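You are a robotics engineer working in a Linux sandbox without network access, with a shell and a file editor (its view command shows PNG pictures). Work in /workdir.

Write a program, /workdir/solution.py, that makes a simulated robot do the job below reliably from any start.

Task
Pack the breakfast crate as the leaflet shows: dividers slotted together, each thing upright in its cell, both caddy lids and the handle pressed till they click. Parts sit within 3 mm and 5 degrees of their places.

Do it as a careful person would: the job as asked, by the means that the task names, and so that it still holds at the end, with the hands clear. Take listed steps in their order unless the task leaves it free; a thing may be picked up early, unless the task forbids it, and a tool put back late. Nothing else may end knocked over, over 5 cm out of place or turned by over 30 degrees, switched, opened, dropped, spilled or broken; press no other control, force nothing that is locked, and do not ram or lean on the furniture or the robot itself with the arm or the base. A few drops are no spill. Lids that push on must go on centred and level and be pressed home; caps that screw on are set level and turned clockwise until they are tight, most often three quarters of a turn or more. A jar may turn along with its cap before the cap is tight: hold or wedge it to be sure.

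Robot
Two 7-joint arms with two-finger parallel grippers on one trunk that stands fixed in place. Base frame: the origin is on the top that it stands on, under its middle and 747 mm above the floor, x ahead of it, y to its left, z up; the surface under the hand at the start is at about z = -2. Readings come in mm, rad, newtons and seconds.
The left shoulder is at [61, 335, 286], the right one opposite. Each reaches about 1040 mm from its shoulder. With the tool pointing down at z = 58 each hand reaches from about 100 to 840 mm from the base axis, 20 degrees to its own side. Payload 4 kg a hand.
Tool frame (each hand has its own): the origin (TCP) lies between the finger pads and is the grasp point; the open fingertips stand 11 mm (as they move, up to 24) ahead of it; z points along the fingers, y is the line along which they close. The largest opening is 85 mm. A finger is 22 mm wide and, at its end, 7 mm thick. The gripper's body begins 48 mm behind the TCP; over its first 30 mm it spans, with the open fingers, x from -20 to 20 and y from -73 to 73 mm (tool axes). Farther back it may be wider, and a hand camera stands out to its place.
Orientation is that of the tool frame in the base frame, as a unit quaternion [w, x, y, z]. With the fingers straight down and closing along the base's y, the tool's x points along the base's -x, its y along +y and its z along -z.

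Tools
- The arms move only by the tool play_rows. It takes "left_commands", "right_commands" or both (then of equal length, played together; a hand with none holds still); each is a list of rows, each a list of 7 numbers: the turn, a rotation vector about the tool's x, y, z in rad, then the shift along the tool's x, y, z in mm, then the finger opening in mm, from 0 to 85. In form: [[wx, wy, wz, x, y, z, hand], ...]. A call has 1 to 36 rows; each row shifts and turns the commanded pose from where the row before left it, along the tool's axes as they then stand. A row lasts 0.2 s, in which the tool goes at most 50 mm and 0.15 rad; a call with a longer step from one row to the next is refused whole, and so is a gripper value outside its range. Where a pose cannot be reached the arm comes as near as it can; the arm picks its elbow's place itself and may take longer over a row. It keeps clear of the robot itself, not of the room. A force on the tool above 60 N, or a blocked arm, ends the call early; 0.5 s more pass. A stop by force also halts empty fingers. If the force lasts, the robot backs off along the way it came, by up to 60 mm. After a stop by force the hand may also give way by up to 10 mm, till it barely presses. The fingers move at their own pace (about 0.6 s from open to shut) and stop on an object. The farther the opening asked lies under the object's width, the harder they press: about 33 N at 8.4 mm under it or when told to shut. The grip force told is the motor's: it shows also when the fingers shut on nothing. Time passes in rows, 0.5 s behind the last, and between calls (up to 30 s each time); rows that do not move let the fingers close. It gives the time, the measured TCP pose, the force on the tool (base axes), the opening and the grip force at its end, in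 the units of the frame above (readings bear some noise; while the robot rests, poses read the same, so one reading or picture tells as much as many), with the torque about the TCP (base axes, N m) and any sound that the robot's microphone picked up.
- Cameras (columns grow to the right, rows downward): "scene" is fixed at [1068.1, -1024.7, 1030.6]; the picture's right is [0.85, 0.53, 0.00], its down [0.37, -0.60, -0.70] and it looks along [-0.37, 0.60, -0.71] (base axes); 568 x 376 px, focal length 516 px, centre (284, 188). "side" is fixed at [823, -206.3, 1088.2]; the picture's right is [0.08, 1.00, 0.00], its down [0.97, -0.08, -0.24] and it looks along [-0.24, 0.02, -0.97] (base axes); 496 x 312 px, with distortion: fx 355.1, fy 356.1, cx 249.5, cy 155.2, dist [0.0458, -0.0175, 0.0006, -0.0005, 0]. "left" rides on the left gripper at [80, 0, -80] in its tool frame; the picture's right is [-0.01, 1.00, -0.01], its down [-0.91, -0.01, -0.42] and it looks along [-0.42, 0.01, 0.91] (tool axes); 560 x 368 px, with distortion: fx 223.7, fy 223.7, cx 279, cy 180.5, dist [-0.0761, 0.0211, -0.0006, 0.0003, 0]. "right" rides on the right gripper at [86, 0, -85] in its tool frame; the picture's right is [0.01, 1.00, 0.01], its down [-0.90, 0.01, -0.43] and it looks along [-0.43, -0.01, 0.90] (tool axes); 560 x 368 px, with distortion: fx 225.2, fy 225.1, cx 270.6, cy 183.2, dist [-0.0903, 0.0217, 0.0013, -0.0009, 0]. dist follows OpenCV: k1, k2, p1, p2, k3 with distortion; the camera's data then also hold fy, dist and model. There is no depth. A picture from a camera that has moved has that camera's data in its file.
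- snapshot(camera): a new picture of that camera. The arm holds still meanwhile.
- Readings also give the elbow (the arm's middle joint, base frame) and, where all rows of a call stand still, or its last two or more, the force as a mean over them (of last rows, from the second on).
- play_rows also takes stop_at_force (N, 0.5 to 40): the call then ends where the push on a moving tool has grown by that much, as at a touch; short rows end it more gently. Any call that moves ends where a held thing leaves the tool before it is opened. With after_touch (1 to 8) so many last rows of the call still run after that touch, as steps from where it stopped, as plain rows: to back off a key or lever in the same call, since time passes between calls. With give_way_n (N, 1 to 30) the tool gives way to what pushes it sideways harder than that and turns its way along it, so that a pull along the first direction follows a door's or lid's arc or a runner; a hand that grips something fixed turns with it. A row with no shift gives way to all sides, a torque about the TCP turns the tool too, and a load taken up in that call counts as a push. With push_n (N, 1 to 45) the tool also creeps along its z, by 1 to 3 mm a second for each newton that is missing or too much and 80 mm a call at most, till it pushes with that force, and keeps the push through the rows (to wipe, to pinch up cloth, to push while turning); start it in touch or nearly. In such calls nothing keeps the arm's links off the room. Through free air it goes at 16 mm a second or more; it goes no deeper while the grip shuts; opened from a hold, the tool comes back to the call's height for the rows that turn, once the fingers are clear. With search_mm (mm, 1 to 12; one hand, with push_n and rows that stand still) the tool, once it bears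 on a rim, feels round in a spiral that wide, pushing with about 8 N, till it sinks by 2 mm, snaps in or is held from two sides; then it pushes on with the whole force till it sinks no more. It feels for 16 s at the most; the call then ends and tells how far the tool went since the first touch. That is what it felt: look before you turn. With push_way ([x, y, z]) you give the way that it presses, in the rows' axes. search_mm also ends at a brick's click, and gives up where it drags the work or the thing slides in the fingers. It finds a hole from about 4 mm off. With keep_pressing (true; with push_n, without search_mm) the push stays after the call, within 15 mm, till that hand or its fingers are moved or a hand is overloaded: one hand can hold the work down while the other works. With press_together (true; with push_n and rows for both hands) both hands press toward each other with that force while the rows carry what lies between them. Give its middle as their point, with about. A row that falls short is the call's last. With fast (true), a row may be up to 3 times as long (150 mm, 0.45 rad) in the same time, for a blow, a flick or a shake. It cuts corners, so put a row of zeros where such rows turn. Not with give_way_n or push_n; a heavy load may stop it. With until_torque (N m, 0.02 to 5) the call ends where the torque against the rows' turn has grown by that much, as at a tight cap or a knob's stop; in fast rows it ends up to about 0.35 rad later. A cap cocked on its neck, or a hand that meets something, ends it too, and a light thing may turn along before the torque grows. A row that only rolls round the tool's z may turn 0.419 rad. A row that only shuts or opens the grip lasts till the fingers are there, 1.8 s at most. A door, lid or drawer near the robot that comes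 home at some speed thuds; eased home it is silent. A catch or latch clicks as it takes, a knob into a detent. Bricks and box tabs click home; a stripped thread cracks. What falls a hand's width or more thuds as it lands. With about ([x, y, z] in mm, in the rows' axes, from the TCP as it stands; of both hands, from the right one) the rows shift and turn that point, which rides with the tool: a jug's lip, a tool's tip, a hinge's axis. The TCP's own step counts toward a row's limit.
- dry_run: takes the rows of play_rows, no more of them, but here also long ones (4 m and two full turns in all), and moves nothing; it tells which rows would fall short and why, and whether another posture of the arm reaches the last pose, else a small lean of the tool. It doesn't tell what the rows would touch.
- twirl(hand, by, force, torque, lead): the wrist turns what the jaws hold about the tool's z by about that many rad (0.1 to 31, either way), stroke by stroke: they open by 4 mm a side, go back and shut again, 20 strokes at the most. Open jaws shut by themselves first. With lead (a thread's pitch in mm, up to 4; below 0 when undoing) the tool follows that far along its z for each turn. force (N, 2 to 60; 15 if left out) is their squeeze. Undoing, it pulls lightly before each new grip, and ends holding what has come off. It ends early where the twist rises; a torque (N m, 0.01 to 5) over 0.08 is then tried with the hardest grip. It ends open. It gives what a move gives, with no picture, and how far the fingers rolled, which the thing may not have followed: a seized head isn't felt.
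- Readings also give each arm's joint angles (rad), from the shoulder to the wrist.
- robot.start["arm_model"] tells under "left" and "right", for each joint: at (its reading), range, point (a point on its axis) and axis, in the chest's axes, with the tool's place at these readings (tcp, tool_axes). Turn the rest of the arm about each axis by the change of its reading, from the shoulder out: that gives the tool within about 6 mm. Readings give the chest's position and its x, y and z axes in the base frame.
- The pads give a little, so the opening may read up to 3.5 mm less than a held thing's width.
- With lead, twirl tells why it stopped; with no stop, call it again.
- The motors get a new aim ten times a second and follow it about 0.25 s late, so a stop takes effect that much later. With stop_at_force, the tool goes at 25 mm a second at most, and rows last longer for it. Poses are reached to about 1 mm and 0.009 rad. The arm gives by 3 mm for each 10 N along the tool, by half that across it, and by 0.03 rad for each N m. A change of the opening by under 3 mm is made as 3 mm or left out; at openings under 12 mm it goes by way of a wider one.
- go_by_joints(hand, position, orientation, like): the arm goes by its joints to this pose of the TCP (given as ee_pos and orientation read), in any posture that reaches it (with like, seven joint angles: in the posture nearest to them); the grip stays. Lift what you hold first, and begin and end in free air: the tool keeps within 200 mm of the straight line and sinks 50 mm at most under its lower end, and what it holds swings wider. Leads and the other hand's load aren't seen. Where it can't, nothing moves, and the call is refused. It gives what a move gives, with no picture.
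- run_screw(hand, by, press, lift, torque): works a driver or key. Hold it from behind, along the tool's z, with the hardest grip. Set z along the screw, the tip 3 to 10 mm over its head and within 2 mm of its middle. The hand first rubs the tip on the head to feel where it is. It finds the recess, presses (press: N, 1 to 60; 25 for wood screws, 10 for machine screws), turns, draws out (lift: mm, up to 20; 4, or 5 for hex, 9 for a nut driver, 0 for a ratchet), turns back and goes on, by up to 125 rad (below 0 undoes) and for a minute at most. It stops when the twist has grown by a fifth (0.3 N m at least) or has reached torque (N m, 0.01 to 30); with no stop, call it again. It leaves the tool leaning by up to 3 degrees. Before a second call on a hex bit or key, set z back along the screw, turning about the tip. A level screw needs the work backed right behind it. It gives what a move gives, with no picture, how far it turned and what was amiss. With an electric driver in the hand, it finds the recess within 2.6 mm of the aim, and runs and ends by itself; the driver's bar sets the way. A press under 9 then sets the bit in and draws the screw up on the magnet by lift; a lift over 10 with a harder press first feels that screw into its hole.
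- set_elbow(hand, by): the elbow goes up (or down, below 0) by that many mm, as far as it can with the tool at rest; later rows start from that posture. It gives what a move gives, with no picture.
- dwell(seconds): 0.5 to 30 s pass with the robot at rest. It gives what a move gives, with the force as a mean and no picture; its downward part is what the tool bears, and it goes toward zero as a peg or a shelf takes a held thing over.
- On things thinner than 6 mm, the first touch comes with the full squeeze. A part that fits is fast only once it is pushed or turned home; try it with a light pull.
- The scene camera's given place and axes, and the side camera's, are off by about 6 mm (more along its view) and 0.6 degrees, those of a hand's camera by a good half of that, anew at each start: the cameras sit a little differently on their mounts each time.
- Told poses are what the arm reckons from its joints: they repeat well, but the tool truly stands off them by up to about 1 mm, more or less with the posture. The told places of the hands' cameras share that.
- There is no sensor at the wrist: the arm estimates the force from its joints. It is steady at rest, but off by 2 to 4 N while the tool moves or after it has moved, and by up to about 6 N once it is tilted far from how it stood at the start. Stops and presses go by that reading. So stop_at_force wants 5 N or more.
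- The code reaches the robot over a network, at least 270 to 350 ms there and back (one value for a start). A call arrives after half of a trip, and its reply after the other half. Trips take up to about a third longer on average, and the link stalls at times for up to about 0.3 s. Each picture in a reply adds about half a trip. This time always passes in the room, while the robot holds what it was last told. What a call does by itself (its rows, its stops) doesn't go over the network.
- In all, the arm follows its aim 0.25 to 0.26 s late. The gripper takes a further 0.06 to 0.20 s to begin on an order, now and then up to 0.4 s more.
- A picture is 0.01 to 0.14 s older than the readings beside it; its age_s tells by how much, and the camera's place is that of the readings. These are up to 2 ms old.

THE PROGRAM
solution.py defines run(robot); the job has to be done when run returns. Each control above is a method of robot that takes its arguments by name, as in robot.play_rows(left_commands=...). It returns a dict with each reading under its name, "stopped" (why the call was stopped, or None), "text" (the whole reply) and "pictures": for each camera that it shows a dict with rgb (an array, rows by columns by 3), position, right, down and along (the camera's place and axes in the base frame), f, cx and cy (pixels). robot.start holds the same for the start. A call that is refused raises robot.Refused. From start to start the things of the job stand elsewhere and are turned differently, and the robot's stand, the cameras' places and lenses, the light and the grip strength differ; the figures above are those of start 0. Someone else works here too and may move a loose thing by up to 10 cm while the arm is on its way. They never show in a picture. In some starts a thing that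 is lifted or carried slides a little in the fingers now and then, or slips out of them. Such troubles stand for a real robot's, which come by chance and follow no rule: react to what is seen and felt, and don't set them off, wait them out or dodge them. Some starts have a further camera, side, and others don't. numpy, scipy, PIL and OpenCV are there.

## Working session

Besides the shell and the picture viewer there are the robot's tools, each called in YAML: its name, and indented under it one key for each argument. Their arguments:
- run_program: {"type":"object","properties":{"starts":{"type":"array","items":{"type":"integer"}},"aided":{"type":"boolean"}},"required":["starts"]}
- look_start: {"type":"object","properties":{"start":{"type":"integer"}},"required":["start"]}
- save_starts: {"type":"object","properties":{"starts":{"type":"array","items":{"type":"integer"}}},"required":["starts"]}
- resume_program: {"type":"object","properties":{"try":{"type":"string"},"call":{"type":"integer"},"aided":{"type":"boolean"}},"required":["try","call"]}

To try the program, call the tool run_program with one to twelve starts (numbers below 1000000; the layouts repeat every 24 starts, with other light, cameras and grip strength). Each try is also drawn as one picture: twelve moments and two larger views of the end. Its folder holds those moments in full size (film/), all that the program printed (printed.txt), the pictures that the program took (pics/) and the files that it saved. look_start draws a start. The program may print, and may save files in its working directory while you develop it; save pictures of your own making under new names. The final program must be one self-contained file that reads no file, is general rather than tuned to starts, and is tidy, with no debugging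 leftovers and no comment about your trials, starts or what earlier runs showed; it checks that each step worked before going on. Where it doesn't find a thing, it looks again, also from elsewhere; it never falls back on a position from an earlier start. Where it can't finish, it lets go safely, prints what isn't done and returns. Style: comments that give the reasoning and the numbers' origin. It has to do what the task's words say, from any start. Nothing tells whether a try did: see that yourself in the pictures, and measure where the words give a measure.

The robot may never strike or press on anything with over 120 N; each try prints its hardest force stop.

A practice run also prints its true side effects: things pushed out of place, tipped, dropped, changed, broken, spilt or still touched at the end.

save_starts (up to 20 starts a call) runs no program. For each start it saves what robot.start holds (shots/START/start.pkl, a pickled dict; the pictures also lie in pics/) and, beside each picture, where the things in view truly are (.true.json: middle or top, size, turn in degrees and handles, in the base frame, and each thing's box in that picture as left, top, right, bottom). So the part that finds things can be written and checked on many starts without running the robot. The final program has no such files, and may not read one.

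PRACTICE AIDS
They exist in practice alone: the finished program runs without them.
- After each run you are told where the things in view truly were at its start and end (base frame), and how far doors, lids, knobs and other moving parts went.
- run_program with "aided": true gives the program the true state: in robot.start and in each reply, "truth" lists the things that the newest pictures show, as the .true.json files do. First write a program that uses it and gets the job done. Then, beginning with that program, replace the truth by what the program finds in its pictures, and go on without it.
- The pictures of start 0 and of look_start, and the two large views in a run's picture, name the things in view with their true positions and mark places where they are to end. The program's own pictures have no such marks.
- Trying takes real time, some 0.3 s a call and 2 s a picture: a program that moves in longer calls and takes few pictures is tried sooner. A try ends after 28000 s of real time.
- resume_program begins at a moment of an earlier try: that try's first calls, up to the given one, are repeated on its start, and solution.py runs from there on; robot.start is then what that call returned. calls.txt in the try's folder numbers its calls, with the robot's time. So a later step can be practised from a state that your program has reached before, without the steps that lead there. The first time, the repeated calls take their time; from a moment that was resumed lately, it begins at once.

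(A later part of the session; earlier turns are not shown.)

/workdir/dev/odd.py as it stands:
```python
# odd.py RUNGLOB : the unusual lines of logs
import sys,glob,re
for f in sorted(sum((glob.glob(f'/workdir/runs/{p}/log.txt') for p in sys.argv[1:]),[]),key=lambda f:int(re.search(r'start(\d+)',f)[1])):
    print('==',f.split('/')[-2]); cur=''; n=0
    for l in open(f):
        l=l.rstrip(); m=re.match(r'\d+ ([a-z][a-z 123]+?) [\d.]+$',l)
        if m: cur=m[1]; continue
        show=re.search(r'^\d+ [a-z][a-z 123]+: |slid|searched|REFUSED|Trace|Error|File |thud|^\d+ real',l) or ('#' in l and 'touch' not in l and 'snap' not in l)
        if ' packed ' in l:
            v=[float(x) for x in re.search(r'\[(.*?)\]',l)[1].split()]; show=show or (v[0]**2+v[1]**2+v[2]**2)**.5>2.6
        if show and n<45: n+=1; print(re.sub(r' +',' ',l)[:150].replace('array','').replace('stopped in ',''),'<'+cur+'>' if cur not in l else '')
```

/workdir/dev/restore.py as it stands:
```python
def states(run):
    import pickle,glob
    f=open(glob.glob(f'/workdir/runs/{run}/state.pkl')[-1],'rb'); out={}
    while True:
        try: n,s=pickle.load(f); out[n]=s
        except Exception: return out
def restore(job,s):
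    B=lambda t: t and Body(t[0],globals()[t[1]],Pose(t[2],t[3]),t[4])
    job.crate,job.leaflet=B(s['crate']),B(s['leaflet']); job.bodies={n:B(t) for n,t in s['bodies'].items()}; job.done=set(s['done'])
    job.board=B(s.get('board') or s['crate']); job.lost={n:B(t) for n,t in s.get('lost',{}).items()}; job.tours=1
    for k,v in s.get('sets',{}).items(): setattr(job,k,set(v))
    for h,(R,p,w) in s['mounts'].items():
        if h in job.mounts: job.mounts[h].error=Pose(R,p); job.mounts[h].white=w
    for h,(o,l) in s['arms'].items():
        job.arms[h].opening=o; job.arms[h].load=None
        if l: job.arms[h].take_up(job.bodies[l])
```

```bash
cd /workdir; tail -40 runs/017_start115/log.txt; cd dev; OMP_NUM_THREADS=1 python odd.py '017*' | head -80
```

```text
83    no way left [549. 280. 259.] [ 0.07  0.25 -0.97]
84    dry left left hand would fall short: row 2, 3 (row 2: joint 6, 7 at its end (1 is at the shoulder); short by 4.0 mm and 0.035 rad; another posture of the arm reaches the last pose)
85    dry left left hand would fall short: row 2, 3, 4, 5 (row 2: joint 6, 7 at its end (1 is at the shoulder); short by 7.0 mm and 0.087 rad; another posture of the arm reaches the last pose)
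86    dry left left hand would fall short: row 4, 5, 6, 7 (row 4: joint 6, 7 at its end (1 is at the shoulder); short by 21.0 mm and 0.279 rad; another posture of the arm reaches the last pose)
86    no way left [550. 347. 241.] [ 0.08  0.07 -0.99]
87    dry left left hand would fall short: row 2, 3 (row 2: joint 6, 7 at its end (1 is at the shoulder); short by 51.0 mm and 0.297 rad; another posture of the arm reaches the last pose)
88    dry left left hand would fall short: row 2, 3, 4, 5 (row 2: joint 6, 7 at its end (1 is at the shoulder); short by 51.0 mm and 0.332 rad; another posture of the arm reaches the last pose)
89    dry left left hand would fall short: row 4, 5, 6, 7 (row 4: joint 6, 7 at its end (1 is at the shoulder); short by 60.0 mm and 0.419 rad; another posture of the arm reaches the last pose)
89    no way left [497.  90. 200.] [ 0.05 -0.07 -1.  ]
90    dry left left hand would fall short: row 2, 3 (row 2: joint 6, 7 at its end (1 is at the shoulder); short by 41.0 mm and 0.227 rad; another posture of the arm reaches the last pose)
91    dry left left hand would fall short: row 2, 3, 4, 5 (row 2: joint 6, 7 at its end (1 is at the shoulder); short by 41.0 mm and 0.262 rad; another posture of the arm reaches the last pose)
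92    dry left left hand would fall short: row 4, 5, 6, 7 (row 4: joint 6, 7 at its end (1 is at the shoulder); short by 52.0 mm and 0.367 rad; another posture of the arm reaches the last pose)
92    no way left [470.  89. 201.] [ 0.19 -0.07 -0.98]
93    dry left left hand would fall short: row 2, 3 (row 2: joint 6, 7 at its end (1 is at the shoulder); short by 62.0 mm and 0.332 rad; another posture of the arm reaches the last pose)
94    dry left left hand would fall short: row 2, 3, 4, 5 (row 2: joint 6, 7 at its end (1 is at the shoulder); short by 62.0 mm and 0.367 rad; another posture of the arm reaches the last pose)
95    dry left left hand would fall short: row 4, 5, 6, 7 (row 4: joint 6, 7 at its end (1 is at the shoulder); short by 74.0 mm and 0.454 rad; another posture of the arm reaches the last pose)
95    no way left [497.  60. 210.] [ 0.05  0.05 -1.  ]
96    dry left left hand would fall short: row 2, 3 (row 2: joint 6, 7 at its end (1 is at the shoulder); short by 61.0 mm and 0.349 rad; another posture of the arm reaches the last pose)
97    dry left left hand would fall short: row 2, 3, 4, 5 (row 2: joint 6, 7 at its end (1 is at the shoulder); short by 60.0 mm and 0.384 rad; another posture of the arm reaches the last pose)
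98    dry left left hand would fall short: row 4, 5, 6, 7 (row 4: joint 6, 7 at its end (1 is at the shoulder); short by 70.0 mm and 0.471 rad; another posture of the arm reaches the last pose)
98    no way left [524.  89. 201.] [-0.09 -0.07 -0.99]
99    dry left left hand would fall short: row 2, 3, 4, 5, 6 (row 2: joint 6, 7 at its end (1 is at the shoulder); short by 3.0 mm and 0.052 rad; another posture of the arm reaches the last pose)
100    dry left left hand would fall short: row 4, 5, 6, 7, 8, 9, 10 (row 4: joint 6, 7 at its end (1 is at the shoulder); short by 12.0 mm and 0.209 rad; another posture of the arm reaches the last pose)
101    dry left left hand would fall short: row 3, 4, 5, 6, 7, 8, 9, 10 (row 3: joint 6, 7 at its end (1 is at the shoulder); short by 25.0 mm and 0.454 rad; another posture of the arm reaches the last pose)
101    no way left [361. 505. 366.] [ 0.  0. -1.]
131 Traceback (most recent call last):
  File "solution.py", line 2403, in run
    job=_begin(robot)
  File "solution.py", line 2398, in _begin
    else: job.survey()
          ~~~~~~~~~~^^
  File "solution.py", line 1770, in survey
    self.crate, fingers = crate, [finger_view(views[hand], arm.camera) for hand, arm in self.arms.items()]
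                                  ~~~~~~~~~~~^^^^^^^^^^^^^^^^^^^^^^^^^
  File "solution.py", line 515, in finger_view
    last = views[-1]
           ~~~~~^^^^
IndexError: list index out of range

131 real 76.80640959739685 69.30330491065979
== 017_start111
391 coffee: the coffee lid isn't where it was 
405 searched coffee lid [590. -85. 1.] -> (([590., -85., 1.]), 2) 
428 tea lid: it is hard to get at, and waits 
654 real 1144.3685910701752 1085.8564426898956 <handle>
== 017_start112
112 load [ 0.8 -0. -2.9] 0.2 [[0.89, 35.0], [0.77, 83.0]] slid 1.12 <long divider 2>
235 packed milk [-4.3 7. -0. ] 0.0 [[0.85, 59.0], [0.84, 63.0]] 0.76 
246 orange juice: it is hard to get at, and waits 
250 # REFUSED go_by_joints it found no way there; nothing moved <berry juice>
603 packed salt [ 1.3 2.6 -0. ] 0.0 [[0.88, 88.0], [0.91, 63.0]] 0.86 
625 pepper: the fingers closed to 0 mm instead of 41 
642 searched pepper [ 625. -104. 8.] -> (([ 547., -159., 8.]), 0) <honey>
719 load [ 3.6 0. -0.8] 0.1 [[0.82, 41.0], [0.88, 139.0]] slid 1.11 <handle>
752 real 1263.3493661880493 1184.260115146637 <handle>
== 017_start113
82 load [-0.4 -0. 1.4] 8.9 [[0.9, 33.0], [0.66, 101.0]] slid 2.2 <long divider 1>
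102 # row 5 (left hand): the held thing left the tool; the commanded pose is now the measured one <long divider 2>
102 long divider 2: it slipped out of the fingers 
120 searched handle [456. 456. 54.] -> (([459., 452., 2.]), 2) <long divider 2>
208 load [-0.6 0. 1.9] -1.1 [[0.55, 39.0], [0.53, 67.0]] slid 1.95 <short divider 2>
216 packed short divider 2 [-1.9 -0.2 -4.2] 4.9 [[0.82, 55.0], [0.63, 41.0]] 0.69 
227 packed short divider 2 [-1.5 -0.9 -3.2] 4.0 [[0.84, 57.0], [0.64, 40.0]] 0.69 
238 packed short divider 2 [-1.6 -0.2 -3.5] 4.2 [[0.82, 57.0], [0.6, 44.0]] 0.66 
245 short divider 2: it doesn't stay in the middle of its place 
492 packed coffee [-3. 0. 0.] 0.0 [[0.6, 64.0], [0.55, 37.0]] 0.5 
505 tea lid: it is hard to get at, and waits 
714 load [ 3.1 -0. 0.1] 0.1 [[0.6, 40.0], [0.86, 114.0]] slid 1.11 <handle>
747 real 1260.3166015148163 1189.2182455062866 <handle>
== 017_start114
113 load [ 0.4 -0. 2.3] 3.8 [[0.73, 40.0], [0.72, 79.0]] slid 1.09 <long divider 2>
133 # row 5 (left hand): the held thing left the tool; the commanded pose is now the measured one <short divider 1>
133 short divider 1: it slipped out of the fingers 
148 searched short divider 3 [543. 270. 53.] -> (([543., 269., 4.]), 0) <short divider 2>
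480 load [ 3.1 0. -0.8] -9.6 [[0.66, 18.0], [0.79, 18.0]] slid 1.07 <coffee lid>
631 # row 4 (left hand): the held thing left the tool; the commanded pose is now the measured one <handle>
631 handle: it slipped out of the fingers 
648 searched handle [543. 433. 159.] -> (([587., 435., -3.]), 0) 
695 real 1183.249109506607 1108.8865911960602 <handle>
== 017_start115
131 Traceback (most recent call last): 
 File "solution.py", line 2403, in run 
 File "solution.py", line 2398, in _begin 
 File "solution.py", line 1770, in survey 
 File "solution.py", line 515, in finger_view 
IndexError: list index out of range 
131 real 76.80640959739685 69.30330491065979 
== 017_start116
83 packed long divider 1 [ 0.4 -0.1 -3.8] 0.8 [[0.84, 50.0], [0.66, 39.0]] 0.67 
291 # row 5 (right hand): the held thing left the tool; the commanded pose is now the measured one <tea>
291 tea: it slipped out of the fingers 
306 searched tea [ 729. -269. 55.] -> (([ 727., -267., 7.]), 0) <muesli>
453 packed tea lid [-0.9 -2.5 0. ] 0.0 [[0.85, 42.0], [0.61, 43.0]] 0.66 
554 # row 5 (right hand): the held thing left the tool; the commanded pose is now the measured one <pepper>
554 pepper: it slipped out of the fingers 
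569 searched pepper [ 756. -402. 59.] -> (([ 771., -383., 19.]), 91) <honey>
655 # row 5 (left hand): the held thing left the tool; the commanded pose is now the measured one <handle>
655 handle: it slipped out of the fingers 
668 searched handle [492. 470. 42.] -> (([486., 468., -0.]), 0) 
717 real 1193.5363593101501 1124.4023218154907 <handle>
== 017_start117
658 handle: the handle isn't where it was 
670 searched handle [688. 453. -6.] -> (([689., 451., -7.]), 0) 
719 real 1208.326294183731 1141.5659346580505 <handle>
== 017_start118
487 load [ 1.4 -0. -0. ] -0.4 [[0.76, 32.0], [0.49, 15.0]] slid 1.1 <coffee lid>
545 load [-0.5 0. -1.3] 2.5 [[0.74, 45.0], [0.82, 75.0]] slid 1.07 <salt>
694 real 1219.2951350212097 1148.1954352855682 <handle>
== 017_start119
126 packed long divider 2 [ 0.4 -0.4 -3.8] 0.9 [[0.81, 49.0], [0.59, 42.0]] 0.61 
613 load [ 2.9 -0.1 -1. ] -0.4 [[0.72, 46.0], [0.9, 123.0]] slid 1.11 <handle>
646 real 1123.305750131607 1066.76726770401 <handle>
```

```bash
cd /workdir; wc -l src/*.py; cat mk.sh; ls dev | head -100
```

```text
   207 src/a_geom.py
    91 src/b_hand.py
   260 src/c_view.py
   202 src/d_shapes.py
    70 src/e_find.py
   365 src/f_round.py
   386 src/g_arm.py
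   102 src/h_grasp.py
   214 src/i_job.py
   431 src/j_job.py
  2328 total
#!/bin/bash
# mk.sh runner [run call mode]
cd /workdir
{ cat src/*.py; if [ -n "$2" ]; then echo "RESUME=('$2',$3,'${4:-state}')"; else echo "RESUME=None"; fi; cat dev/restore.py dev/rec.py dev/$1.py; } > solution.py
cd /tmp && python -c "import sys; sys.path.insert(0,'/workdir'); sys.dont_write_bytecode=True; import solution"
L.py
calls.py
cam0.py
downs.py
ed.py
lg.sh
lib0.py
mock.py
odd.py
rec.py
restore.py
run0.py
run1.py
run2.py
see.py
show.py
story.sh
survey_run.py
t1.py
t10.py
t11.py
t12.py
t13.py
t14.py
t15.py
t16.py
t17.py
t18.py
t19.py
t2.py
t20.py
t21.py
t22.py
t3.py
t30.py
t4.py
t40.py
t41.py
t42.py
t43.py
t44.py
t5.py
t6.py
t7.py
t8.py
t9.py
```

```bash
cd /workdir; head -30 runs/017_start115/log.txt | cut -c1-260; head -20 runs/017_start115/calls.txt | cut -c1-220; cat src/g_arm.py
```

```text
3    dry left left hand would fall short: row 2, 3, 4, 5 (row 2: joint 6, 7 at its end (1 is at the shoulder); short by 48.0 mm and 0.471 rad; another posture of the arm reaches the last pose)
4    dry left left hand would fall short: row 2, 3, 4, 5, 6, 7 (row 2: joint 6, 7 at its end (1 is at the shoulder); short by 46.0 mm and 0.489 rad; another posture of the arm reaches the last pose)
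5    dry left left hand would fall short: row 4, 5, 6, 7, 8, 9 (row 4: joint 6, 7 at its end (1 is at the shoulder); short by 51.0 mm and 0.593 rad; another posture of the arm reaches the last pose)
5    no way left [565.  59. 208.] [-0.02  0.06 -1.  ]
6    dry left left hand would fall short: row 2, 3, 4, 5 (row 2: joint 6, 7 at its end (1 is at the shoulder); short by 43.0 mm and 0.436 rad; another posture of the arm reaches the last pose)
7    dry left left hand would fall short: row 2, 3, 4, 5, 6, 7 (row 2: joint 6, 7 at its end (1 is at the shoulder); short by 42.0 mm and 0.454 rad; another posture of the arm reaches the last pose)
8    dry left left hand would fall short: row 4, 5, 6, 7, 8, 9 (row 4: joint 6, 7 at its end (1 is at the shoulder); short by 46.0 mm and 0.541 rad; another posture of the arm reaches the last pose)
8    no way left [536.  59. 198.] [ 0.1   0.07 -0.99]
9    dry left left hand would fall short: row 2, 3, 4, 5 (row 2: joint 6, 7 at its end (1 is at the shoulder); short by 53.0 mm and 0.489 rad; another posture of the arm reaches the last pose)
10    dry left left hand would fall short: row 2, 3, 4, 5, 6, 7 (row 2: joint 6, 7 at its end (1 is at the shoulder); short by 52.0 mm and 0.506 rad; another posture of the arm reaches the last pose)
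11    dry left left hand would fall short: row 4, 5, 6, 7, 8, 9 (row 4: joint 6, 7 at its end (1 is at the shoulder); short by 50.0 mm and 0.593 rad; another posture of the arm reaches the last pose)
11    no way left [565.  31. 208.] [-0.02  0.2  -0.98]
12    dry left left hand would fall short: row 2, 3, 4, 5 (row 2: joint 6, 7 at its end (1 is at the shoulder); short by 43.0 mm and 0.454 rad; another posture of the arm reaches the last pose)
13    dry left left hand would fall short: row 2, 3, 4, 5, 6, 7 (row 2: joint 6, 7 at its end (1 is at the shoulder); short by 41.0 mm and 0.471 rad; another posture of the arm reaches the last pose)
14    dry left left hand would fall short: row 4, 5, 6, 7, 8, 9 (row 4: joint 6, 7 at its end (1 is at the shoulder); short by 47.0 mm and 0.593 rad; another posture of the arm reaches the last pose)
14    no way left [565.  87. 208.] [-0.02 -0.08 -1.  ]
15    dry left left hand would fall short: row 2, 3, 4, 5 (row 2: joint 6, 7 at its end (1 is at the shoulder); short by 33.0 mm and 0.384 rad; another posture of the arm reaches the last pose)
16    dry left left hand would fall short: row 2, 3, 4, 5, 6, 7 (row 2: joint 6, 7 at its end (1 is at the shoulder); short by 31.0 mm and 0.401 rad; another posture of the arm reaches the last pose)
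17    dry left left hand would fall short: row 4, 5, 6, 7, 8, 9 (row 4: joint 6, 7 at its end (1 is at the shoulder); short by 33.0 mm and 0.489 rad; another posture of the arm reaches the last pose)
17    no way left [492. 101. 195.] [ 0.13  0.02 -0.99]
18    dry left left hand would fall short: row 2, 3, 4, 5 (row 2: joint 6, 7 at its end (1 is at the shoulder); short by 28.0 mm and 0.367 rad; another posture of the arm reaches the last pose)
19    dry left left hand would fall short: row 2, 3, 4, 5, 6, 7 (row 2: joint 6, 7 at its end (1 is at the shoulder); short by 27.0 mm and 0.384 rad; another posture of the arm reaches the last pose)
20    dry left left hand would fall short: row 4, 5, 6, 7, 8, 9 (row 4: joint 6, 7 at its end (1 is at the shoulder); short by 29.0 mm and 0.489 rad; another posture of the arm reaches the last pose)
20    no way left [493. 128. 196.] [ 0.13 -0.12 -0.98]
21    dry left left hand would fall short: row 2, 3, 4, 5 (row 2: joint 6, 7 at its end (1 is at the shoulder); short by 36.0 mm and 0.419 rad; another posture of the arm reaches the last pose)
22    dry left left hand would fall short: row 2, 3, 4, 5, 6, 7 (row 2: joint 6, 7 at its end (1 is at the shoulder); short by 34.0 mm and 0.436 rad; another posture of the arm reaches the last pose)
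23    dry left left hand would fall short: row 4, 5, 6, 7, 8, 9 (row 4: joint 6, 7 at its end (1 is at the shoulder); short by 38.0 mm and 0.541 rad; another posture of the arm reaches the last pose)
23    no way left [521. 102. 205.] [ 0.    0.02 -1.  ]
24    dry left left hand would fall short: row 2, 3, 4, 5 (row 2: joint 6, 7 at its end (1 is at the shoulder); short by 41.0 mm and 0.436 rad; another posture of the arm reaches the last pose)
25    dry left left hand would fall short: row 2, 3, 4, 5, 6, 7 (row 2: joint 6, 7 at its end (1 is at the shoulder); short by 39.0 mm and 0.454 rad; another posture of the arm reaches the last pose)
1 0.8 s dry_run
2 7.0 s play_rows
3 7.3 s dry_run
4 7.6 s dry_run
5 8.0 s dry_run
6 8.3 s dry_run
7 8.6 s dry_run
8 8.9 s dry_run
9 9.2 s dry_run
10 9.6 s dry_run
11 9.9 s dry_run
12 10.2 s dry_run
13 10.6 s dry_run
14 10.9 s dry_run
15 11.3 s dry_run
16 11.6 s dry_run
17 11.9 s dry_run
18 12.2 s dry_run
19 12.6 s dry_run
20 12.9 s dry_run
# ----------------------------------------------------------------------------------------------
# Moving an arm
# ----------------------------------------------------------------------------------------------

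FLIP = np.diag([1.0, -1, -1])


def tool_axes(way, yaw):
    """A tool that points down with its x (the camera's side) at this heading, then leans onto `way`."""
    return turn_onto(-UP, way) @ rot(yaw * UP) @ FLIP


def posture(hand, pose):
    """The arm with its elbow up: elbow, wrist, bend of the wrist and roll of the last joint."""
    wrist = pose((0, 0, -WRIST_TO_TCP))
    span = wrist - SHOULDER[hand]
    side = unit(cross(UP, span))
    cosine = (UPPER_ARM ** 2 + span @ span - FOREARM ** 2) / (2 * UPPER_ARM * norm(span))
    elbow = SHOULDER[hand] + UPPER_ARM * rot(-side * np.arccos(np.clip(cosine, -1, 1))) @ unit(span)
    forearm = unit(wrist - elbow)
    hinge = unit(cross(forearm, pose.z))
    if hinge @ side < -0.5:
        hinge = -hinge
    return elbow, wrist, angle_between(forearm, pose.z), np.arctan2(hinge @ pose.x, -hinge @ pose.y)


def strain(hand, pose):
    """How near a pose takes the arm to an end of its range: 0 is at ease, 1 is at the end."""
    _, wrist, bend, roll = posture(hand, pose)
    span = wrist - SHOULDER[hand]
    return max(0, (norm(span) - 650) / 80, (330 - norm(span)) / 75, (160 - norm(span[:2])) / 100,
               (bend - 1.7) / 0.33, (abs(roll) - 2.2) / 0.8, (0.45 - bend) / 0.5)


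def wound_yaw(hand, pose):
    """The tool's yaw, counted so that going from one value to another never passes the wrist's stop."""
    yaw = heading(turn_onto(pose.z, -UP) @ pose.x)
    _, wrist, _, roll = posture(hand, pose)
    near = heading(wrist - SHOULDER[hand]) + roll
    return near + wrap(yaw - near)


def glide(hand, start, end, pace, swing=0.14):
    """Poses from start (left out) to end on a straight line, at most `pace` mm and `swing` rad apart."""
    distance, angle = start.gap(end)
    if angle < 0.6:
        count = int(max(distance / pace, angle / swing)) + 1
        return [start.toward(end, (k + 1) / count) for k in range(count)]
    first, last = wound_yaw(hand, start), wound_yaw(hand, end)
    leans = [rotvec(turn_onto(-UP, pose.z)) for pose in (start, end)]
    count = int(max(distance / pace, angle / swing)) + 1
    while True:
        poses = [Pose(rot(leans[0] + t * (leans[1] - leans[0])) @ rot((first + t * (last - first)) * UP) @ FLIP,
                      start.p + t * (end.p - start.p)) for t in np.linspace(0, 1, count + 1)]
        widest = max(a.gap(b)[1] for a, b in zip(poses, poses[1:]))
        if widest <= swing:
            return poses[1:]
        count = int(count * widest / swing) + 1


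def raised(hand, pose, height):
    """A pose lifted to a height, and drawn in toward the shoulder as far as that would overstretch the arm."""
    span, rise = pose((0, 0, -WRIST_TO_TCP)) - SHOULDER[hand], max(height - pose.p[2], 0)
    excess = norm(span[:2]) - np.sqrt(max(norm(span), 710) ** 2 - (span[2] + rise) ** 2)
    return pose.shifted(rise * UP - max(excess, 0) * level(heading(span)))


def planned_solids(hand, pose):
    return arm_solids(hand, pose, posture(hand, pose)[0], 85)


def arm_room(hand, pose, solids):
    """The room between some solids and the forearm, whose radius is 55 mm."""
    return solids.distance(np.linspace(*posture(hand, pose)[:2], 6)).min() - 55


def best_first(options, deduction):
    """Yields (merit, option) from the best down. The costly deduction is worked out only where it matters."""
    queue = [(-merit, k, False, option) for k, (merit, option) in enumerate(options)]
    heapq.heapify(queue)
    while queue:
        cost, k, final, option = heapq.heappop(queue)
        if final:
            yield -cost, option
        elif (extra := deduction(option)) < np.inf:
            heapq.heappush(queue, (cost + extra, k, True, option))


def alike(a, b):
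    """Two tool poses of which one won't do where the other didn't."""
    distance, angle = a.gap(b)
    return distance < 25 and angle < 25 * DEG


class Trouble(Exception):
    """A step did not work as planned."""


class Arm:
    def __init__(self, cell, hand):
        self.cell, self.hand, self.side = cell, hand, np.sign(SHOULDER[hand][1])
        self.opening = 85.0
        self.camera = self.pose.inverse() * cell.first_views[hand].told
        self.load = self.hold = None        # the body in the fingers, and its pose in the tool frame
        self.least_width = 0.0              # fingers that come closer than this have lost their load

    @property
    def pose(self):
        return tool_pose(self.cell.readings, self.hand)

    @property
    def width(self):
        return self.cell.readings[self.hand + "_gripper_width"]

    @property
    def force(self):  #DBG
        return vec(*self.cell.readings[self.hand + "_ft_force"])  #DBG

    @property  #DBG
    def other(self):
        return self.cell.arms[HANDS[self.hand == HANDS[0]]]

    @property
    def solids(self):
        return robot_solids(self.cell.readings, [self.hand])

    @property
    def cargo(self):
        return self.hold(self.load.shape.cloud * self.load.scale) if self.load else np.zeros((0, 3))

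    def take_up(self, body):
        # A part may slide onto a neck that is 5 mm narrower; the thinnest part is 4 mm thick.
        self.load, self.hold, self.least_width = body, self.pose.inverse() * body.pose, max(self.width - 7, 2)

    def route(self, corners, pace, swing=0.14):
        """Poses a row apart. The arm lags its aim, so it rests for a row at each corner so as not to cut it."""
        poses = []
        for a, b in chain([self.pose, *corners]):
            poses += [a] + glide(self.hand, a, b, pace, swing)
        return poses[1:]

    def rows(self, poses):
        return {self.hand + "_commands": [[*map(float, (*rotvec(a.R.T @ b.R), *a.local(b.p), self.opening))]
                                          for a, b in chain([self.pose] + poses)]}

    def can(self, corners):
        try:
            text = self.cell.robot.dry_run(**self.rows(self.route(corners, 400, 0.7)))["text"]
        except self.cell.robot.Refused:
            return False
        if "every row is in reach" not in text: print("   dry", self.hand, text[:300])  #DBG
        return "every row is in reach" in text

    def play(self, poses, **options):
        """Plays one call's worth of poses. Returns why it was stopped, if it was."""
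        return self.cell.call("play_rows", **self.rows(poses), **options)["stopped"]

    def go(self, corners, pace, **options):
        poses = self.route(corners, pace)
        for first in range(0, len(poses), 36):
            if stopped := self.play(poses[first:first + 36], **options):
                return stopped

    def settle(self, pose):
        """A short way in free air, unless the tool is there to within the arm's own scatter."""
        distance, angle = pose.gap(self.pose)
        if (distance > 1.2 or angle > 0.6 * DEG) and (stopped := self.go([pose], 20)):
            raise Trouble(stopped)

    def feel_to(self, pose):
        """Goes slowly and stops at a touch: 9 N, twice the force's error. Returns whether there was one."""
        return bool(self.go([pose], 3, stop_at_force=9))

    def touch_down(self, pose):
        """Lowers to the pose and a little further, till the tool bears on something and stays behind its aim."""
        for depth in (4, 8, 12, 16):
            goal = pose.shifted(-depth * UP)
            if self.feel_to(goal) or self.pose.p[2] - goal.p[2] > 1.5:
                return

    def thread(self, seat):
        """Takes a divider's ends past the crate's rim. Returns where its seat lies then.

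        It has only 0.6 mm of play at each end, less than the cameras tell. So one end dips in well inside its wall
        and slides up to it (the loose crate gives way); then the other end is sure to be clear of the rim.
        """
        def tool(along, height, dip):
            tilt = rot(dip / self.load.shape.half * EY)
            return seat * Pose(tilt, (along, 0, (RIM - FLOOR) * self.load.scale + height)) * self.hold.inverse()

        if stopped := self.go([tool(0, 7, 0), tool(-2.2, 7, 4.5), tool(-2.2, 0, 4.5), tool(2.2, 0, 4.5), tool(2.2, -5, 0)], 3):
            raise Trouble(stopped)
        return seat * Pose(p=(seat.local(self.load.pose.p)[0] - 0.5, 0, 0))

    def stir(self, pose, radius):
        """Rubs in a small circle round a pose's plumb line, 2 mm (4 N) into the touch, to find a slot."""
        middle = pose.shifted((self.pose.p[2] - pose.p[2] - 2) * UP)
        self.play([middle.shifted(radius * level(a)) for a in np.arange(0, 7, 0.6)] + [middle])

    def rise(self, height, pace=15):
        self.go([self.pose.shifted(height * UP)], pace)

    def grip(self, opening):
        if opening != self.opening:
            self.opening = float(np.clip(opening, 0, 85))
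            self.play([self.pose])

    def let_go(self, opening, back=60):
        self.load = None
        self.grip(opening)
        self.go([backed(self.pose, back)], 15)

    def ways_to(self, goal):
        """Clear ways to a pose, the lowest first: straight, over the top, or in a bow round the shoulder."""
        start, cargo = self.pose, self.cargo
        known = Solids.join([self.cell.obstacles(self.load), self.other.solids])
        # Things may have been moved unseen, so a longer way stays above the tallest of them everywhere.
        aloft = Solids.join([known, self.cell.layer(BOTTLE.height - 6)]) if norm((goal.p - start.p)[:2]) > 30 else known

        def clear(corners, obstacles, margin):
            poses = [pose for a, b in chain(corners) for pose in glide(self.hand, a, b, 20, 0.15)]
            return all(strain(self.hand, pose) < 1.1 and clearance([pose], self.opening, obstacles, cargo) > margin
                       for pose in poses)

        tight = [min(clearance([pose], self.opening, known, cargo) - 1, 4) for pose in (start, goal)]
        if clear([start, goal], aloft, 18) or alike(start, goal) and clear([start, goal], known, min(tight)):
            yield [goal]
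        low = min(start.p[2], goal.p[2])
        for bow, height in itertools.product((0, 120, 240), low + vec(0, 25, 50, 80, 120, 170, 230, 300)):
            over = [raised(self.hand, pose, height) for pose in (start, goal)]
            if bow:
                poses = glide(self.hand, *over, 20)
                middle = poses[len(poses) // 2]
                over.insert(1, middle.shifted(bow * level(heading(middle.p - SHOULDER[self.hand]))))
            if clear(over, aloft, 18) and clear([start, over[0]], known, tight[0]) \
                    and clear([over[-1], goal], known, tight[1]):
                yield [b for a, b in chain([start, *over, goal]) if max(a.gap(b)) > 1e-3]

    def travel(self, goal, then=()):
        """Goes through free air to a pose from which the poses `then` are in reach too. Returns whether it could."""
        while self.pose.gap(goal)[0] > 8 or self.pose.gap(goal)[1] > 3 * DEG:
            for corners in itertools.islice(self.ways_to(goal), 0, 7, 3):
                if self.can([*corners, *then]):
                    if stopped := self.go(corners, 40):
                        raise Trouble(stopped)
                    return True
            if not self.unwind():
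                print("   no way", self.hand, goal.p.round(), goal.z.round(2))  #DBG
                return False
        return True

    def unwind(self):
        """The elbow drifts round as the arm works; this brings it back on top. Returns whether it did."""
        def wound():
            return abs(self.cell.readings[self.hand + "_joint angles"][2]) > 0.5

        pose = raised(self.hand, self.pose, 340)
        if not wound() or strain(self.hand, pose) > 0.9 or clearance([pose], 85, self.other.solids) < 30:
            return False
        _, wrist, bend, roll = posture(self.hand, pose)
        like = [-self.side * heading(wrist - SHOULDER[self.hand]), 0.4, 0, 1.4, 0, bend, -self.side * roll]
        self.go([pose], 40)
        try:
            self.cell.call("go_by_joints", hand=self.hand, position=pose.p.tolist(), like=[*map(float, like)],
                           orientation=np.roll(Rotation.from_matrix(pose.R).as_quat(), 1).tolist())
        except self.cell.robot.Refused:
            return False
        return not wound()

    def park(self):
        """Out to the arm's own side, high above everything. Returns whether it went."""
        out = vec(300, 170 * self.side, 80)
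        pose = Pose(tool_axes(-UP, heading(out)), SHOULDER[self.hand] + out)
        went = not alike(pose, self.pose) and self.travel(pose)
        if went:
            self.unwind()
        return went

    def crowded(self, poses):
        other = self.other.solids
        return min(clearance(poses, 85, other, self.cargo), arm_room(self.hand, poses[0], other)) < 25

    def reach(self, goal, then):
        """Like travel, but the other arm makes way where it has to."""
        if self.crowded([goal, *then]):
            self.other.park()
        return self.travel(goal, then) or self.other.park() and self.travel(goal, then)

    def viewpoint(self, eye, target, yaw):
        """The tool's pose that puts its camera at `eye`, aimed at `target`, the tool's x about at `yaw`."""
        along = unit(target - eye)
        right = unit(cross(along, level(yaw)))
        return Pose(np.array([right, cross(along, right), along]).T, eye) * self.camera.inverse()

    def take_post(self, options, keep_off=None):
        """Takes the open hand to the best of some (merit, pose) that it reaches with ease. Returns whether it could."""
        arms = Solids.join([self.other.solids, keep_off or self.other.solids])
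        obstacles = Solids.join([self.cell.obstacles(), arms])

        def deduction(pose):
            effort = strain(self.hand, pose)
            if effort > 0.85 or arm_room(self.hand, pose, arms) < 30 or clearance([pose], 85, obstacles) < 30:
                return np.inf
            return 20 * max(0, effort - 0.45)

        tried = []
        for _, pose in best_first(options, deduction):
            if not any(alike(pose, other) for other in tried):
                if self.travel(pose):
                    self.grip(0 if self.load else 85)
                    return True
                tried.append(pose)
            if len(tried) == 4:
                break
        return False

    def face(self, eye, target, yaw):
        """Takes the camera to that viewpoint or near it."""
        steps = range(-200, 201, 40)
        return self.take_post((-np.hypot(dx, dy) / 50 - abs(turn) / 30,
                               self.viewpoint(eye + (dx, dy, 0), target, yaw + turn * DEG))
                              for dx, dy, turn in itertools.product(steps, steps, range(-60, 61, 30)))

    def look(self):
        return self.cell.snapshot(self.hand)


class Cell:
    """The robot, and what it knows of the table."""

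    def __init__(self, robot):
        self.robot, self.readings = robot, robot.start
        self.mounts = {name: Mount() for name in robot.start["pictures"]}
        self.first_views = {name: View(picture, self.mounts[name], robot_solids(self.readings))
                            for name, picture in robot.start["pictures"].items()}
        self.arms = {hand: Arm(self, hand) for hand in HANDS}
        self.crate = self.leaflet = None
        self.board = None       # the crate as it stood at first, which gives the board's frame
        self.bodies = {}        # the parts whose places are known, by name
        self.lost = {}          # where the parts were last that have yet to be looked for
        self.packed = set()     # the names of the parts in the crate
        self.task = None        # the name of the part that is being worked on
        self.clicked = set()    # the names of those at which a click was heard

    def call(self, name, **arguments):
        self.readings = getattr(self.robot, name)(**arguments)
        if any(sound in str(self.readings.get("heard")) for sound in ("snap", "click")):
            self.clicked.add(self.task)
        for arm in self.arms.values():
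            if arm.load:
                arm.load.pose = arm.pose * arm.hold
                if arm.width < arm.least_width:
                    self.lose(arm.load)
                    raise Trouble("it slipped out of the fingers")
        return self.readings

    def snapshot(self, camera):
        picture = self.robot.snapshot(camera=camera)["pictures"][camera]
        return View(picture, self.mounts[camera], robot_solids(self.readings))

    def lose(self, body):
        self.lost[body.name] = self.bodies.pop(body.name)
        self.packed.discard(body.name)
        for arm in self.arms.values():
            if arm.load is body:
                arm.load = None

    def known(self, *but):
        return [body for body in (self.crate, self.leaflet, *self.bodies.values()) if body and body not in but]

    def around(self, *but):
        """What may hide a thing from a camera."""
        return Solids.join(body.solids for body in self.known(*but))

    def layer(self, height):
        """All the space up to a height over the board."""
        return Solids.box((-2000, 2000), (-2000, 2000), (-500, height)).placed(self.board.pose, self.board.scale)

    def obstacles(self, *but):
        """What a hand may run into. Before the first look round, that is all up to the handle's height."""
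        posts = [Solids.rod((0, 0, 0), (0, 0, 900), 30), Solids.rod((0, 0, 0), (0, 0, 20), 55)]
        posts += [Solids.rod(shoulder * (1, 1, 0), shoulder + 120 * UP, 60) for shoulder in SHOULDER.values()]
        board = Solids.join([Solids.box(BOARD_X, BOARD_Y, (-50, 0)), RACK]).placed(self.board.pose, self.board.scale)
        # The slightest touch topples the handle, so it gets a wider berth.
        things = [body.solids.grown(8 * (body.shape is HANDLE and body.tilt < 0.2)) for body in self.known(*but)]
        return Solids.join([*things, *posts, board, self.layer(-BOARD_THICKNESS if self.leaflet else 135)])
```

```bash
cd /workdir; cat src/i_job.py
```

```text
# ----------------------------------------------------------------------------------------------
# The job
# ----------------------------------------------------------------------------------------------

# The leaflet's steps in their order. Each part has its place in the crate's frame: x, y, z and turn.
LID_SEAT = 68.0     # of a closed lid's lower rim, over its caddy's foot
STEPS = [
    {"long divider 1": (-30, 0, FLOOR, 90), "long divider 2": (30, 0, FLOOR, 90)},
    {"short divider 1": (0, -60, FLOOR, 0), "short divider 2": (0, 0, FLOOR, 0), "short divider 3": (0, 60, FLOOR, 0)},
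    {"milk": (-60, -90, FLOOR, 0), "orange juice": (-60, -30, FLOOR, 0),
     "berry juice": (-60, 30, FLOOR, 0), "water": (-60, 90, FLOOR, 0)},
    {"tea": (0, -90, FLOOR, 0), "muesli": (0, -30, FLOOR, 0),
     "biscuits": (0, 30, FLOOR, 0), "coffee": (0, 90, FLOOR, 0)},
    {"tea lid": (0, -90, FLOOR + LID_SEAT, 0), "coffee lid": (0, 90, FLOOR + LID_SEAT, 0)},
    {"jam": (60, -90, FLOOR, 0), "salt": (60, -30, FLOOR, 0),
     "pepper": (60, 30, FLOOR, 0), "honey": (60, 90, FLOOR, 0)},
    {"handle": (0, 0, 13, 90)}]
PLACES = {name: place for step in STEPS for name, place in step.items()}
SHAPES = {name: ROUND[name][0] if name in ROUND else {"long": LONG, "short": SHORT, "handle": HANDLE}[name.split()[0]]
          for name in PLACES}


def needed_for(name):
    """What must be done before a part: the dividers of earlier steps, a lid's caddy, and for the handle all else."""
    earlier = itertools.chain(*itertools.takewhile(lambda step: name not in step, STEPS))
    return {other for other in earlier if "divider" in other or name in (other + " lid", "handle")}


# Where the hands look from at first, in the crate's frame: eye, aim on the table, heading of the camera's side.
# Each hand sees the crate at three turns of its wrist, which its calibration needs.
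SURVEY = {
    "left": [((150, 0, 280), (20, 0), 0), ((-20, 30, 280), (-20, 30), 0), ((0, 230, 280), (0, 50), 90),
             ((30, 520, 330), (30, 330), 90), ((130, 400, 340), (50, 380), 0), ((110, 250, 300), (40, 250), 0),
             ((30, 150, 310), (30, 350), -90), ((0, -60, 280), (0, 40), -90)],
    "right": [((0, -520, 320), (0, -370), -90), ((0, -250, 280), (0, -70), -90), ((170, 0, 280), (40, 0), 0),
              ((200, -250, 320), (110, -250), 0), ((200, -470, 320), (110, -450), 0),
              ((-40, -420, 320), (-170, -420), 0), ((-40, -200, 320), (-170, -220), 0),
              ((-20, -10, 300), (-110, 0), 0), ((0, 60, 280), (0, -40), 90), ((0, -200, 320), (0, -380), 90)]}


class Lookout(Cell):
    """Finds and measures the parts."""

    def __init__(self, robot):
        super().__init__(robot)
        self.vouched = set()    # parts that one picture doubted and several then showed in the same place
        self.tours = 0

    def loose(self):
        held = [arm.load for arm in self.arms.values()]
        return [body for name, body in self.bodies.items() if name not in self.packed and body not in held]

    def tour(self):
        """Both hands look over the whole table, each time from somewhat other places."""
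        frame, views = self.board.pose, {}
        aside = 50 * level(2.4 * self.tours) * (self.tours > 0)
        self.tours += 1
        for hand, arm in self.arms.items():
            arm.other.park()
            views[hand] = [arm.look() for eye, aim, yaw in SURVEY[hand]
                           if arm.face(frame(eye) + aside, frame((*aim, 0)), heading(frame.x) + yaw * DEG)]
        return views

    def look_around(self, point):
        """Pictures of a spot from all sides, by the free hand that is better placed."""
        arm = min(self.arms.values(), key=lambda arm: (bool(arm.load), abs(norm(point - SHOULDER[arm.hand]) - 480)))
        arm.other.park()
        yaw, spot = heading(point - SHOULDER[arm.hand]), vec(*point[:2], self.board.pose.p[2])
        return [arm.look() for turn in vec(0, 90, 180, 270) * DEG
                if arm.face(spot + 130 * level(yaw + turn) + 290 * UP, spot, yaw + np.sin(turn))]

    def survey(self):
        # If the first pictures don't show the crate, the hands look for it over the middle of their reach.
        guess = find_crate(list(self.first_views.values())) or Body("crate", CRATE, MID_REACH, 1.0)
        for _ in range(3):
            self.board = guess
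            views = self.tour()
            both = views["left"] + views["right"]
            crate = sharpen_crate(guess, both)
            if support(crate, both, within=3)[0] > 0.42:     # over 0.6 where it is, under 0.3 elsewhere
                break
            guess = find_crate(both) or guess
        else:
            raise Trouble("the crate isn't in sight")
        self.crate, fingers = crate, [finger_view(views[hand], arm.camera) for hand, arm in self.arms.items()]
        calibrate(self.crate, both, fingers)
        self.board = self.crate.at(self.crate.pose)
        self.leaflet = find_leaflet(self.board, both)
        for hand in HANDS:
            set_white(self.leaflet, views[hand])
        self.find(set(PLACES) - set(ROUND), views["left"], self.board.point(20, 300, 0), 260)
        self.find(ROUND, views["right"] + views["left"][:1], self.board.point(-20, -220, 0), 470)

    def find(self, names, views, middle, reach):
        """Enters those of the named parts that are missing and that the pictures show near a point."""
        names = [name for name in PLACES if name in names and name not in self.bodies]
        for kinds in ((HANDLE,), (LONG, SHORT)):
            shapes = [SHAPES[name] for name in names if SHAPES[name] in kinds]
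            for body in find_bars(shapes, self.board, views, middle, reach, self.known()) if shapes else ():
                body.name = next(name for name in names if SHAPES[name] is body.shape and name not in self.bodies)
                self.bodies[body.name] = body
        if names := [name for name in names if name in ROUND]:
            found = find_round(names, self.board, self.leaflet, views, middle, reach, self.known())
            self.bodies.update({name: body for name, (_, body) in found.items()})

    def doubted(self, views, point, reach):
        """The loose parts near a point that the pictures should show at their places, but don't."""
        def missed(body):
            others = self.around(body)
            seen = fit(body.at(body.pose), views, others, (3, 2), "xy")
            if 20 < support(seen, views, others)[1] and rating(seen, views, others) < .5: print("   weak", body.name, round(rating(seen, views, others), 2), np.round(support(seen, views, others, 1.3), 2))  #DBG
            return support(seen, views, others)[1] > 20 and rating(seen, views, others) < 0.38

        return [body for body in self.loose() if norm((body.middle - point)[:2]) < reach and missed(body)]

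    def search(self, name):
        """Looks for lost parts where they were last and, if the named one is still missing, everywhere."""
        while self.lost:
            point = next(iter(self.lost.values())).middle
            views = self.look_around(point)
            for body in self.doubted(views, point, 200):
                self.lose(body)
            near = [self.lost.pop(n) for n, old in list(self.lost.items()) if norm((old.middle - point)[:2]) < 200]
            self.find(PLACES, views, point, 300)
            for old in near:
                print("   searched", old.name, old.pose.p.round(), "->", old.name in self.bodies and (self.bodies[old.name].pose.p.round(), round(self.bodies[old.name].tilt / DEG)))  #DBG
                if old.name in self.bodies and norm(self.bodies[old.name].middle - old.middle) < 5:
                    self.vouched.add(old.name)
        if name not in self.bodies:
            views = [view for some in self.tour().values() for view in some]
            for body in self.loose():
                if body in self.doubted(best_views(views, body.middle, 5), body.middle, 1):
                    del self.bodies[body.name]
            for y in (-300, 300):
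                self.find(PLACES, views, self.board.point(-20, y, 0), 450)
        if name not in self.bodies:
            raise Trouble("it isn't in sight")

    def look_at_crate(self, arm):
        """A picture from each hand. The crate, with all in it, is put where the working arm sees it, and the other
        picture is moved to agree: that takes out the arms' own errors, and the crate's creeping under pushes."""
        views, others = [arm.look(), arm.other.look()], self.around(self.crate)
        both = fit(shift_search(self.crate.at(self.crate.pose), views, (6, 6, 0), 1.5, others), views, others, (3, 2), "xyY")
        seen = [fit(both.at(both.pose), [view], others, (1.5, 1), "xyY") for view in views]
        shares = [support(crate, [view], others)[0] for crate, view in zip(seen, views)]
        print("    anchor", arm.hand, *[self.crate.pose.local(c.pose.p).round(1) for c in seen], np.round(shares, 2))  #DBG
        if shares[0] < 0.5:
            self.look_round_crate()
            raise Trouble("the crate isn't where it was")
        self.move_crate(seen[0].pose)
        views[1].told = seen[0].pose * seen[1].pose.inverse() * views[1].told
        return views[:1 + (shares[1] > 0.5)]

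    def look_round_crate(self):
        """Pictures of the crate from all sides, in which it is found anew."""
        views, old = self.look_around(self.crate.middle), self.crate.pose
        tries, others = [self.crate.at(old)], self.around(self.crate)
        if found := find_crate(views):
            turn = wrap(2 * (heading(found.pose.x) - heading(old.x))) / 2
            tries.append(self.crate.at(Pose(rot(turn * UP) @ old.R, (*found.pose.p[:2], old.p[2]))))
        for crate in tries:
            fit(shift_search(crate, views, (8, 8, 0), 2, others), views, others, (3, 2, 1.5), "xyY")
        self.move_crate(max(tries, key=lambda crate: support(crate, views, others)[0]).pose)
        return views

    def move_crate(self, pose):
        change, self.crate.pose = pose * self.crate.pose.inverse(), pose
        for name in self.packed:
            self.bodies[name].pose = change * self.bodies[name].pose

    def measure_load(self, arm, views):
        """Finds how a part sits in the fingers. It can only shift and turn in the plane of the pads."""
        body, pads, others, free = arm.load, backed(arm.pose, -12), self.around(arm.load), "xzP"
        if body.shape is HANDLE:        # its round bar can also roll between the pads
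            pads, free = Pose(body.pose.R, body.point(0, 0, HANDLE_BAR)), "xzPR"
        before = body.pose  #DBG

        def fitted(guess):      # in the air, only a fifth of an outline meets edges by chance
            return evidence(fit(guess, views, others, (4, 2, 1, 1), free, pads), views, others, 1, 0.2)

        tries = [(1.2 * fitted(body), body.pose)]      # mostly it hasn't slid
        for turn, axis in itertools.product(range(-24, 25, 4), (pads.y, pads.x)[:len(free) - 2]):
            slid = body.at(body.pose.turned(rot(turn * DEG * axis), pads.p))
            tries.append((fitted(shift_search(slid, views, (21, 0, 21), 1.5, others, pads.R)), slid.pose))
        body.pose = max(tries, key=lambda pair: pair[0])[1]
        print("    load", pads.local((body.pose * before.inverse())(pads.p)).round(1), round((rotvec(body.pose.R @ before.R.T) @ pads.y) / DEG, 1), [np.round(support(body, [v], others), 2).tolist() for v in views], "slid" * (body.pose is not tries[0][1]), round(max([t[0] for t in tries[1:]]) / tries[0][0], 2))  #DBG
        arm.take_up(body)

    def measure_packed(self, name, views):
        """Fits a part that stands at its height in the crate. Returns its way off its place; None if it isn't there."""
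        body, place = self.bodies[name], self.place_of(name)
        others = self.around(*self.group(name))
        seen = body.at(Pose(place.R, (*body.pose.p[:2], place.p[2])))
        if name in ROUND:
            fit(shift_search(seen, views, (7, 7, 0), 1, others), views, others, (2, 1, 1), "xy")
        else:
            seen = fit(body.at(place), views, others, (3, 2, 1), "yzP", Pose(place.R, seen.middle))
        print("    packed", name, place.local(seen.pose.p).round(1), round(seen.tilt / DEG, 1), [np.round(support(seen, [v], others, 1.3), 2).tolist() for v in views], round(rating(seen, views, others), 2))  #DBG
        if support(seen, views, others, 1.3)[0] < 0.45:
            return None
        for part in self.group(name):
            part.pose = self.place_of(part.name).shifted((seen.pose.p - place.p) * (name in ROUND))
        ends = np.array([seen.point(x, 0, 0) - place((x * seen.scale, 0, 0)) for x in (-seen.shape.half, seen.shape.half)])
        return norm(np.maximum(ends, (-np.inf, -np.inf, 0))).max()      # nothing sinks into the floor

    def group(self, name):
        """A part, and with a lid its caddy."""
        return [self.bodies[part] for part in {name, name.removesuffix(" lid")}]

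    def place_of(self, name):
        x, y, z, turn = PLACES[name]
        return Pose(self.crate.pose.R @ rot(turn * DEG * UP), self.crate.point(x, y, z))
```

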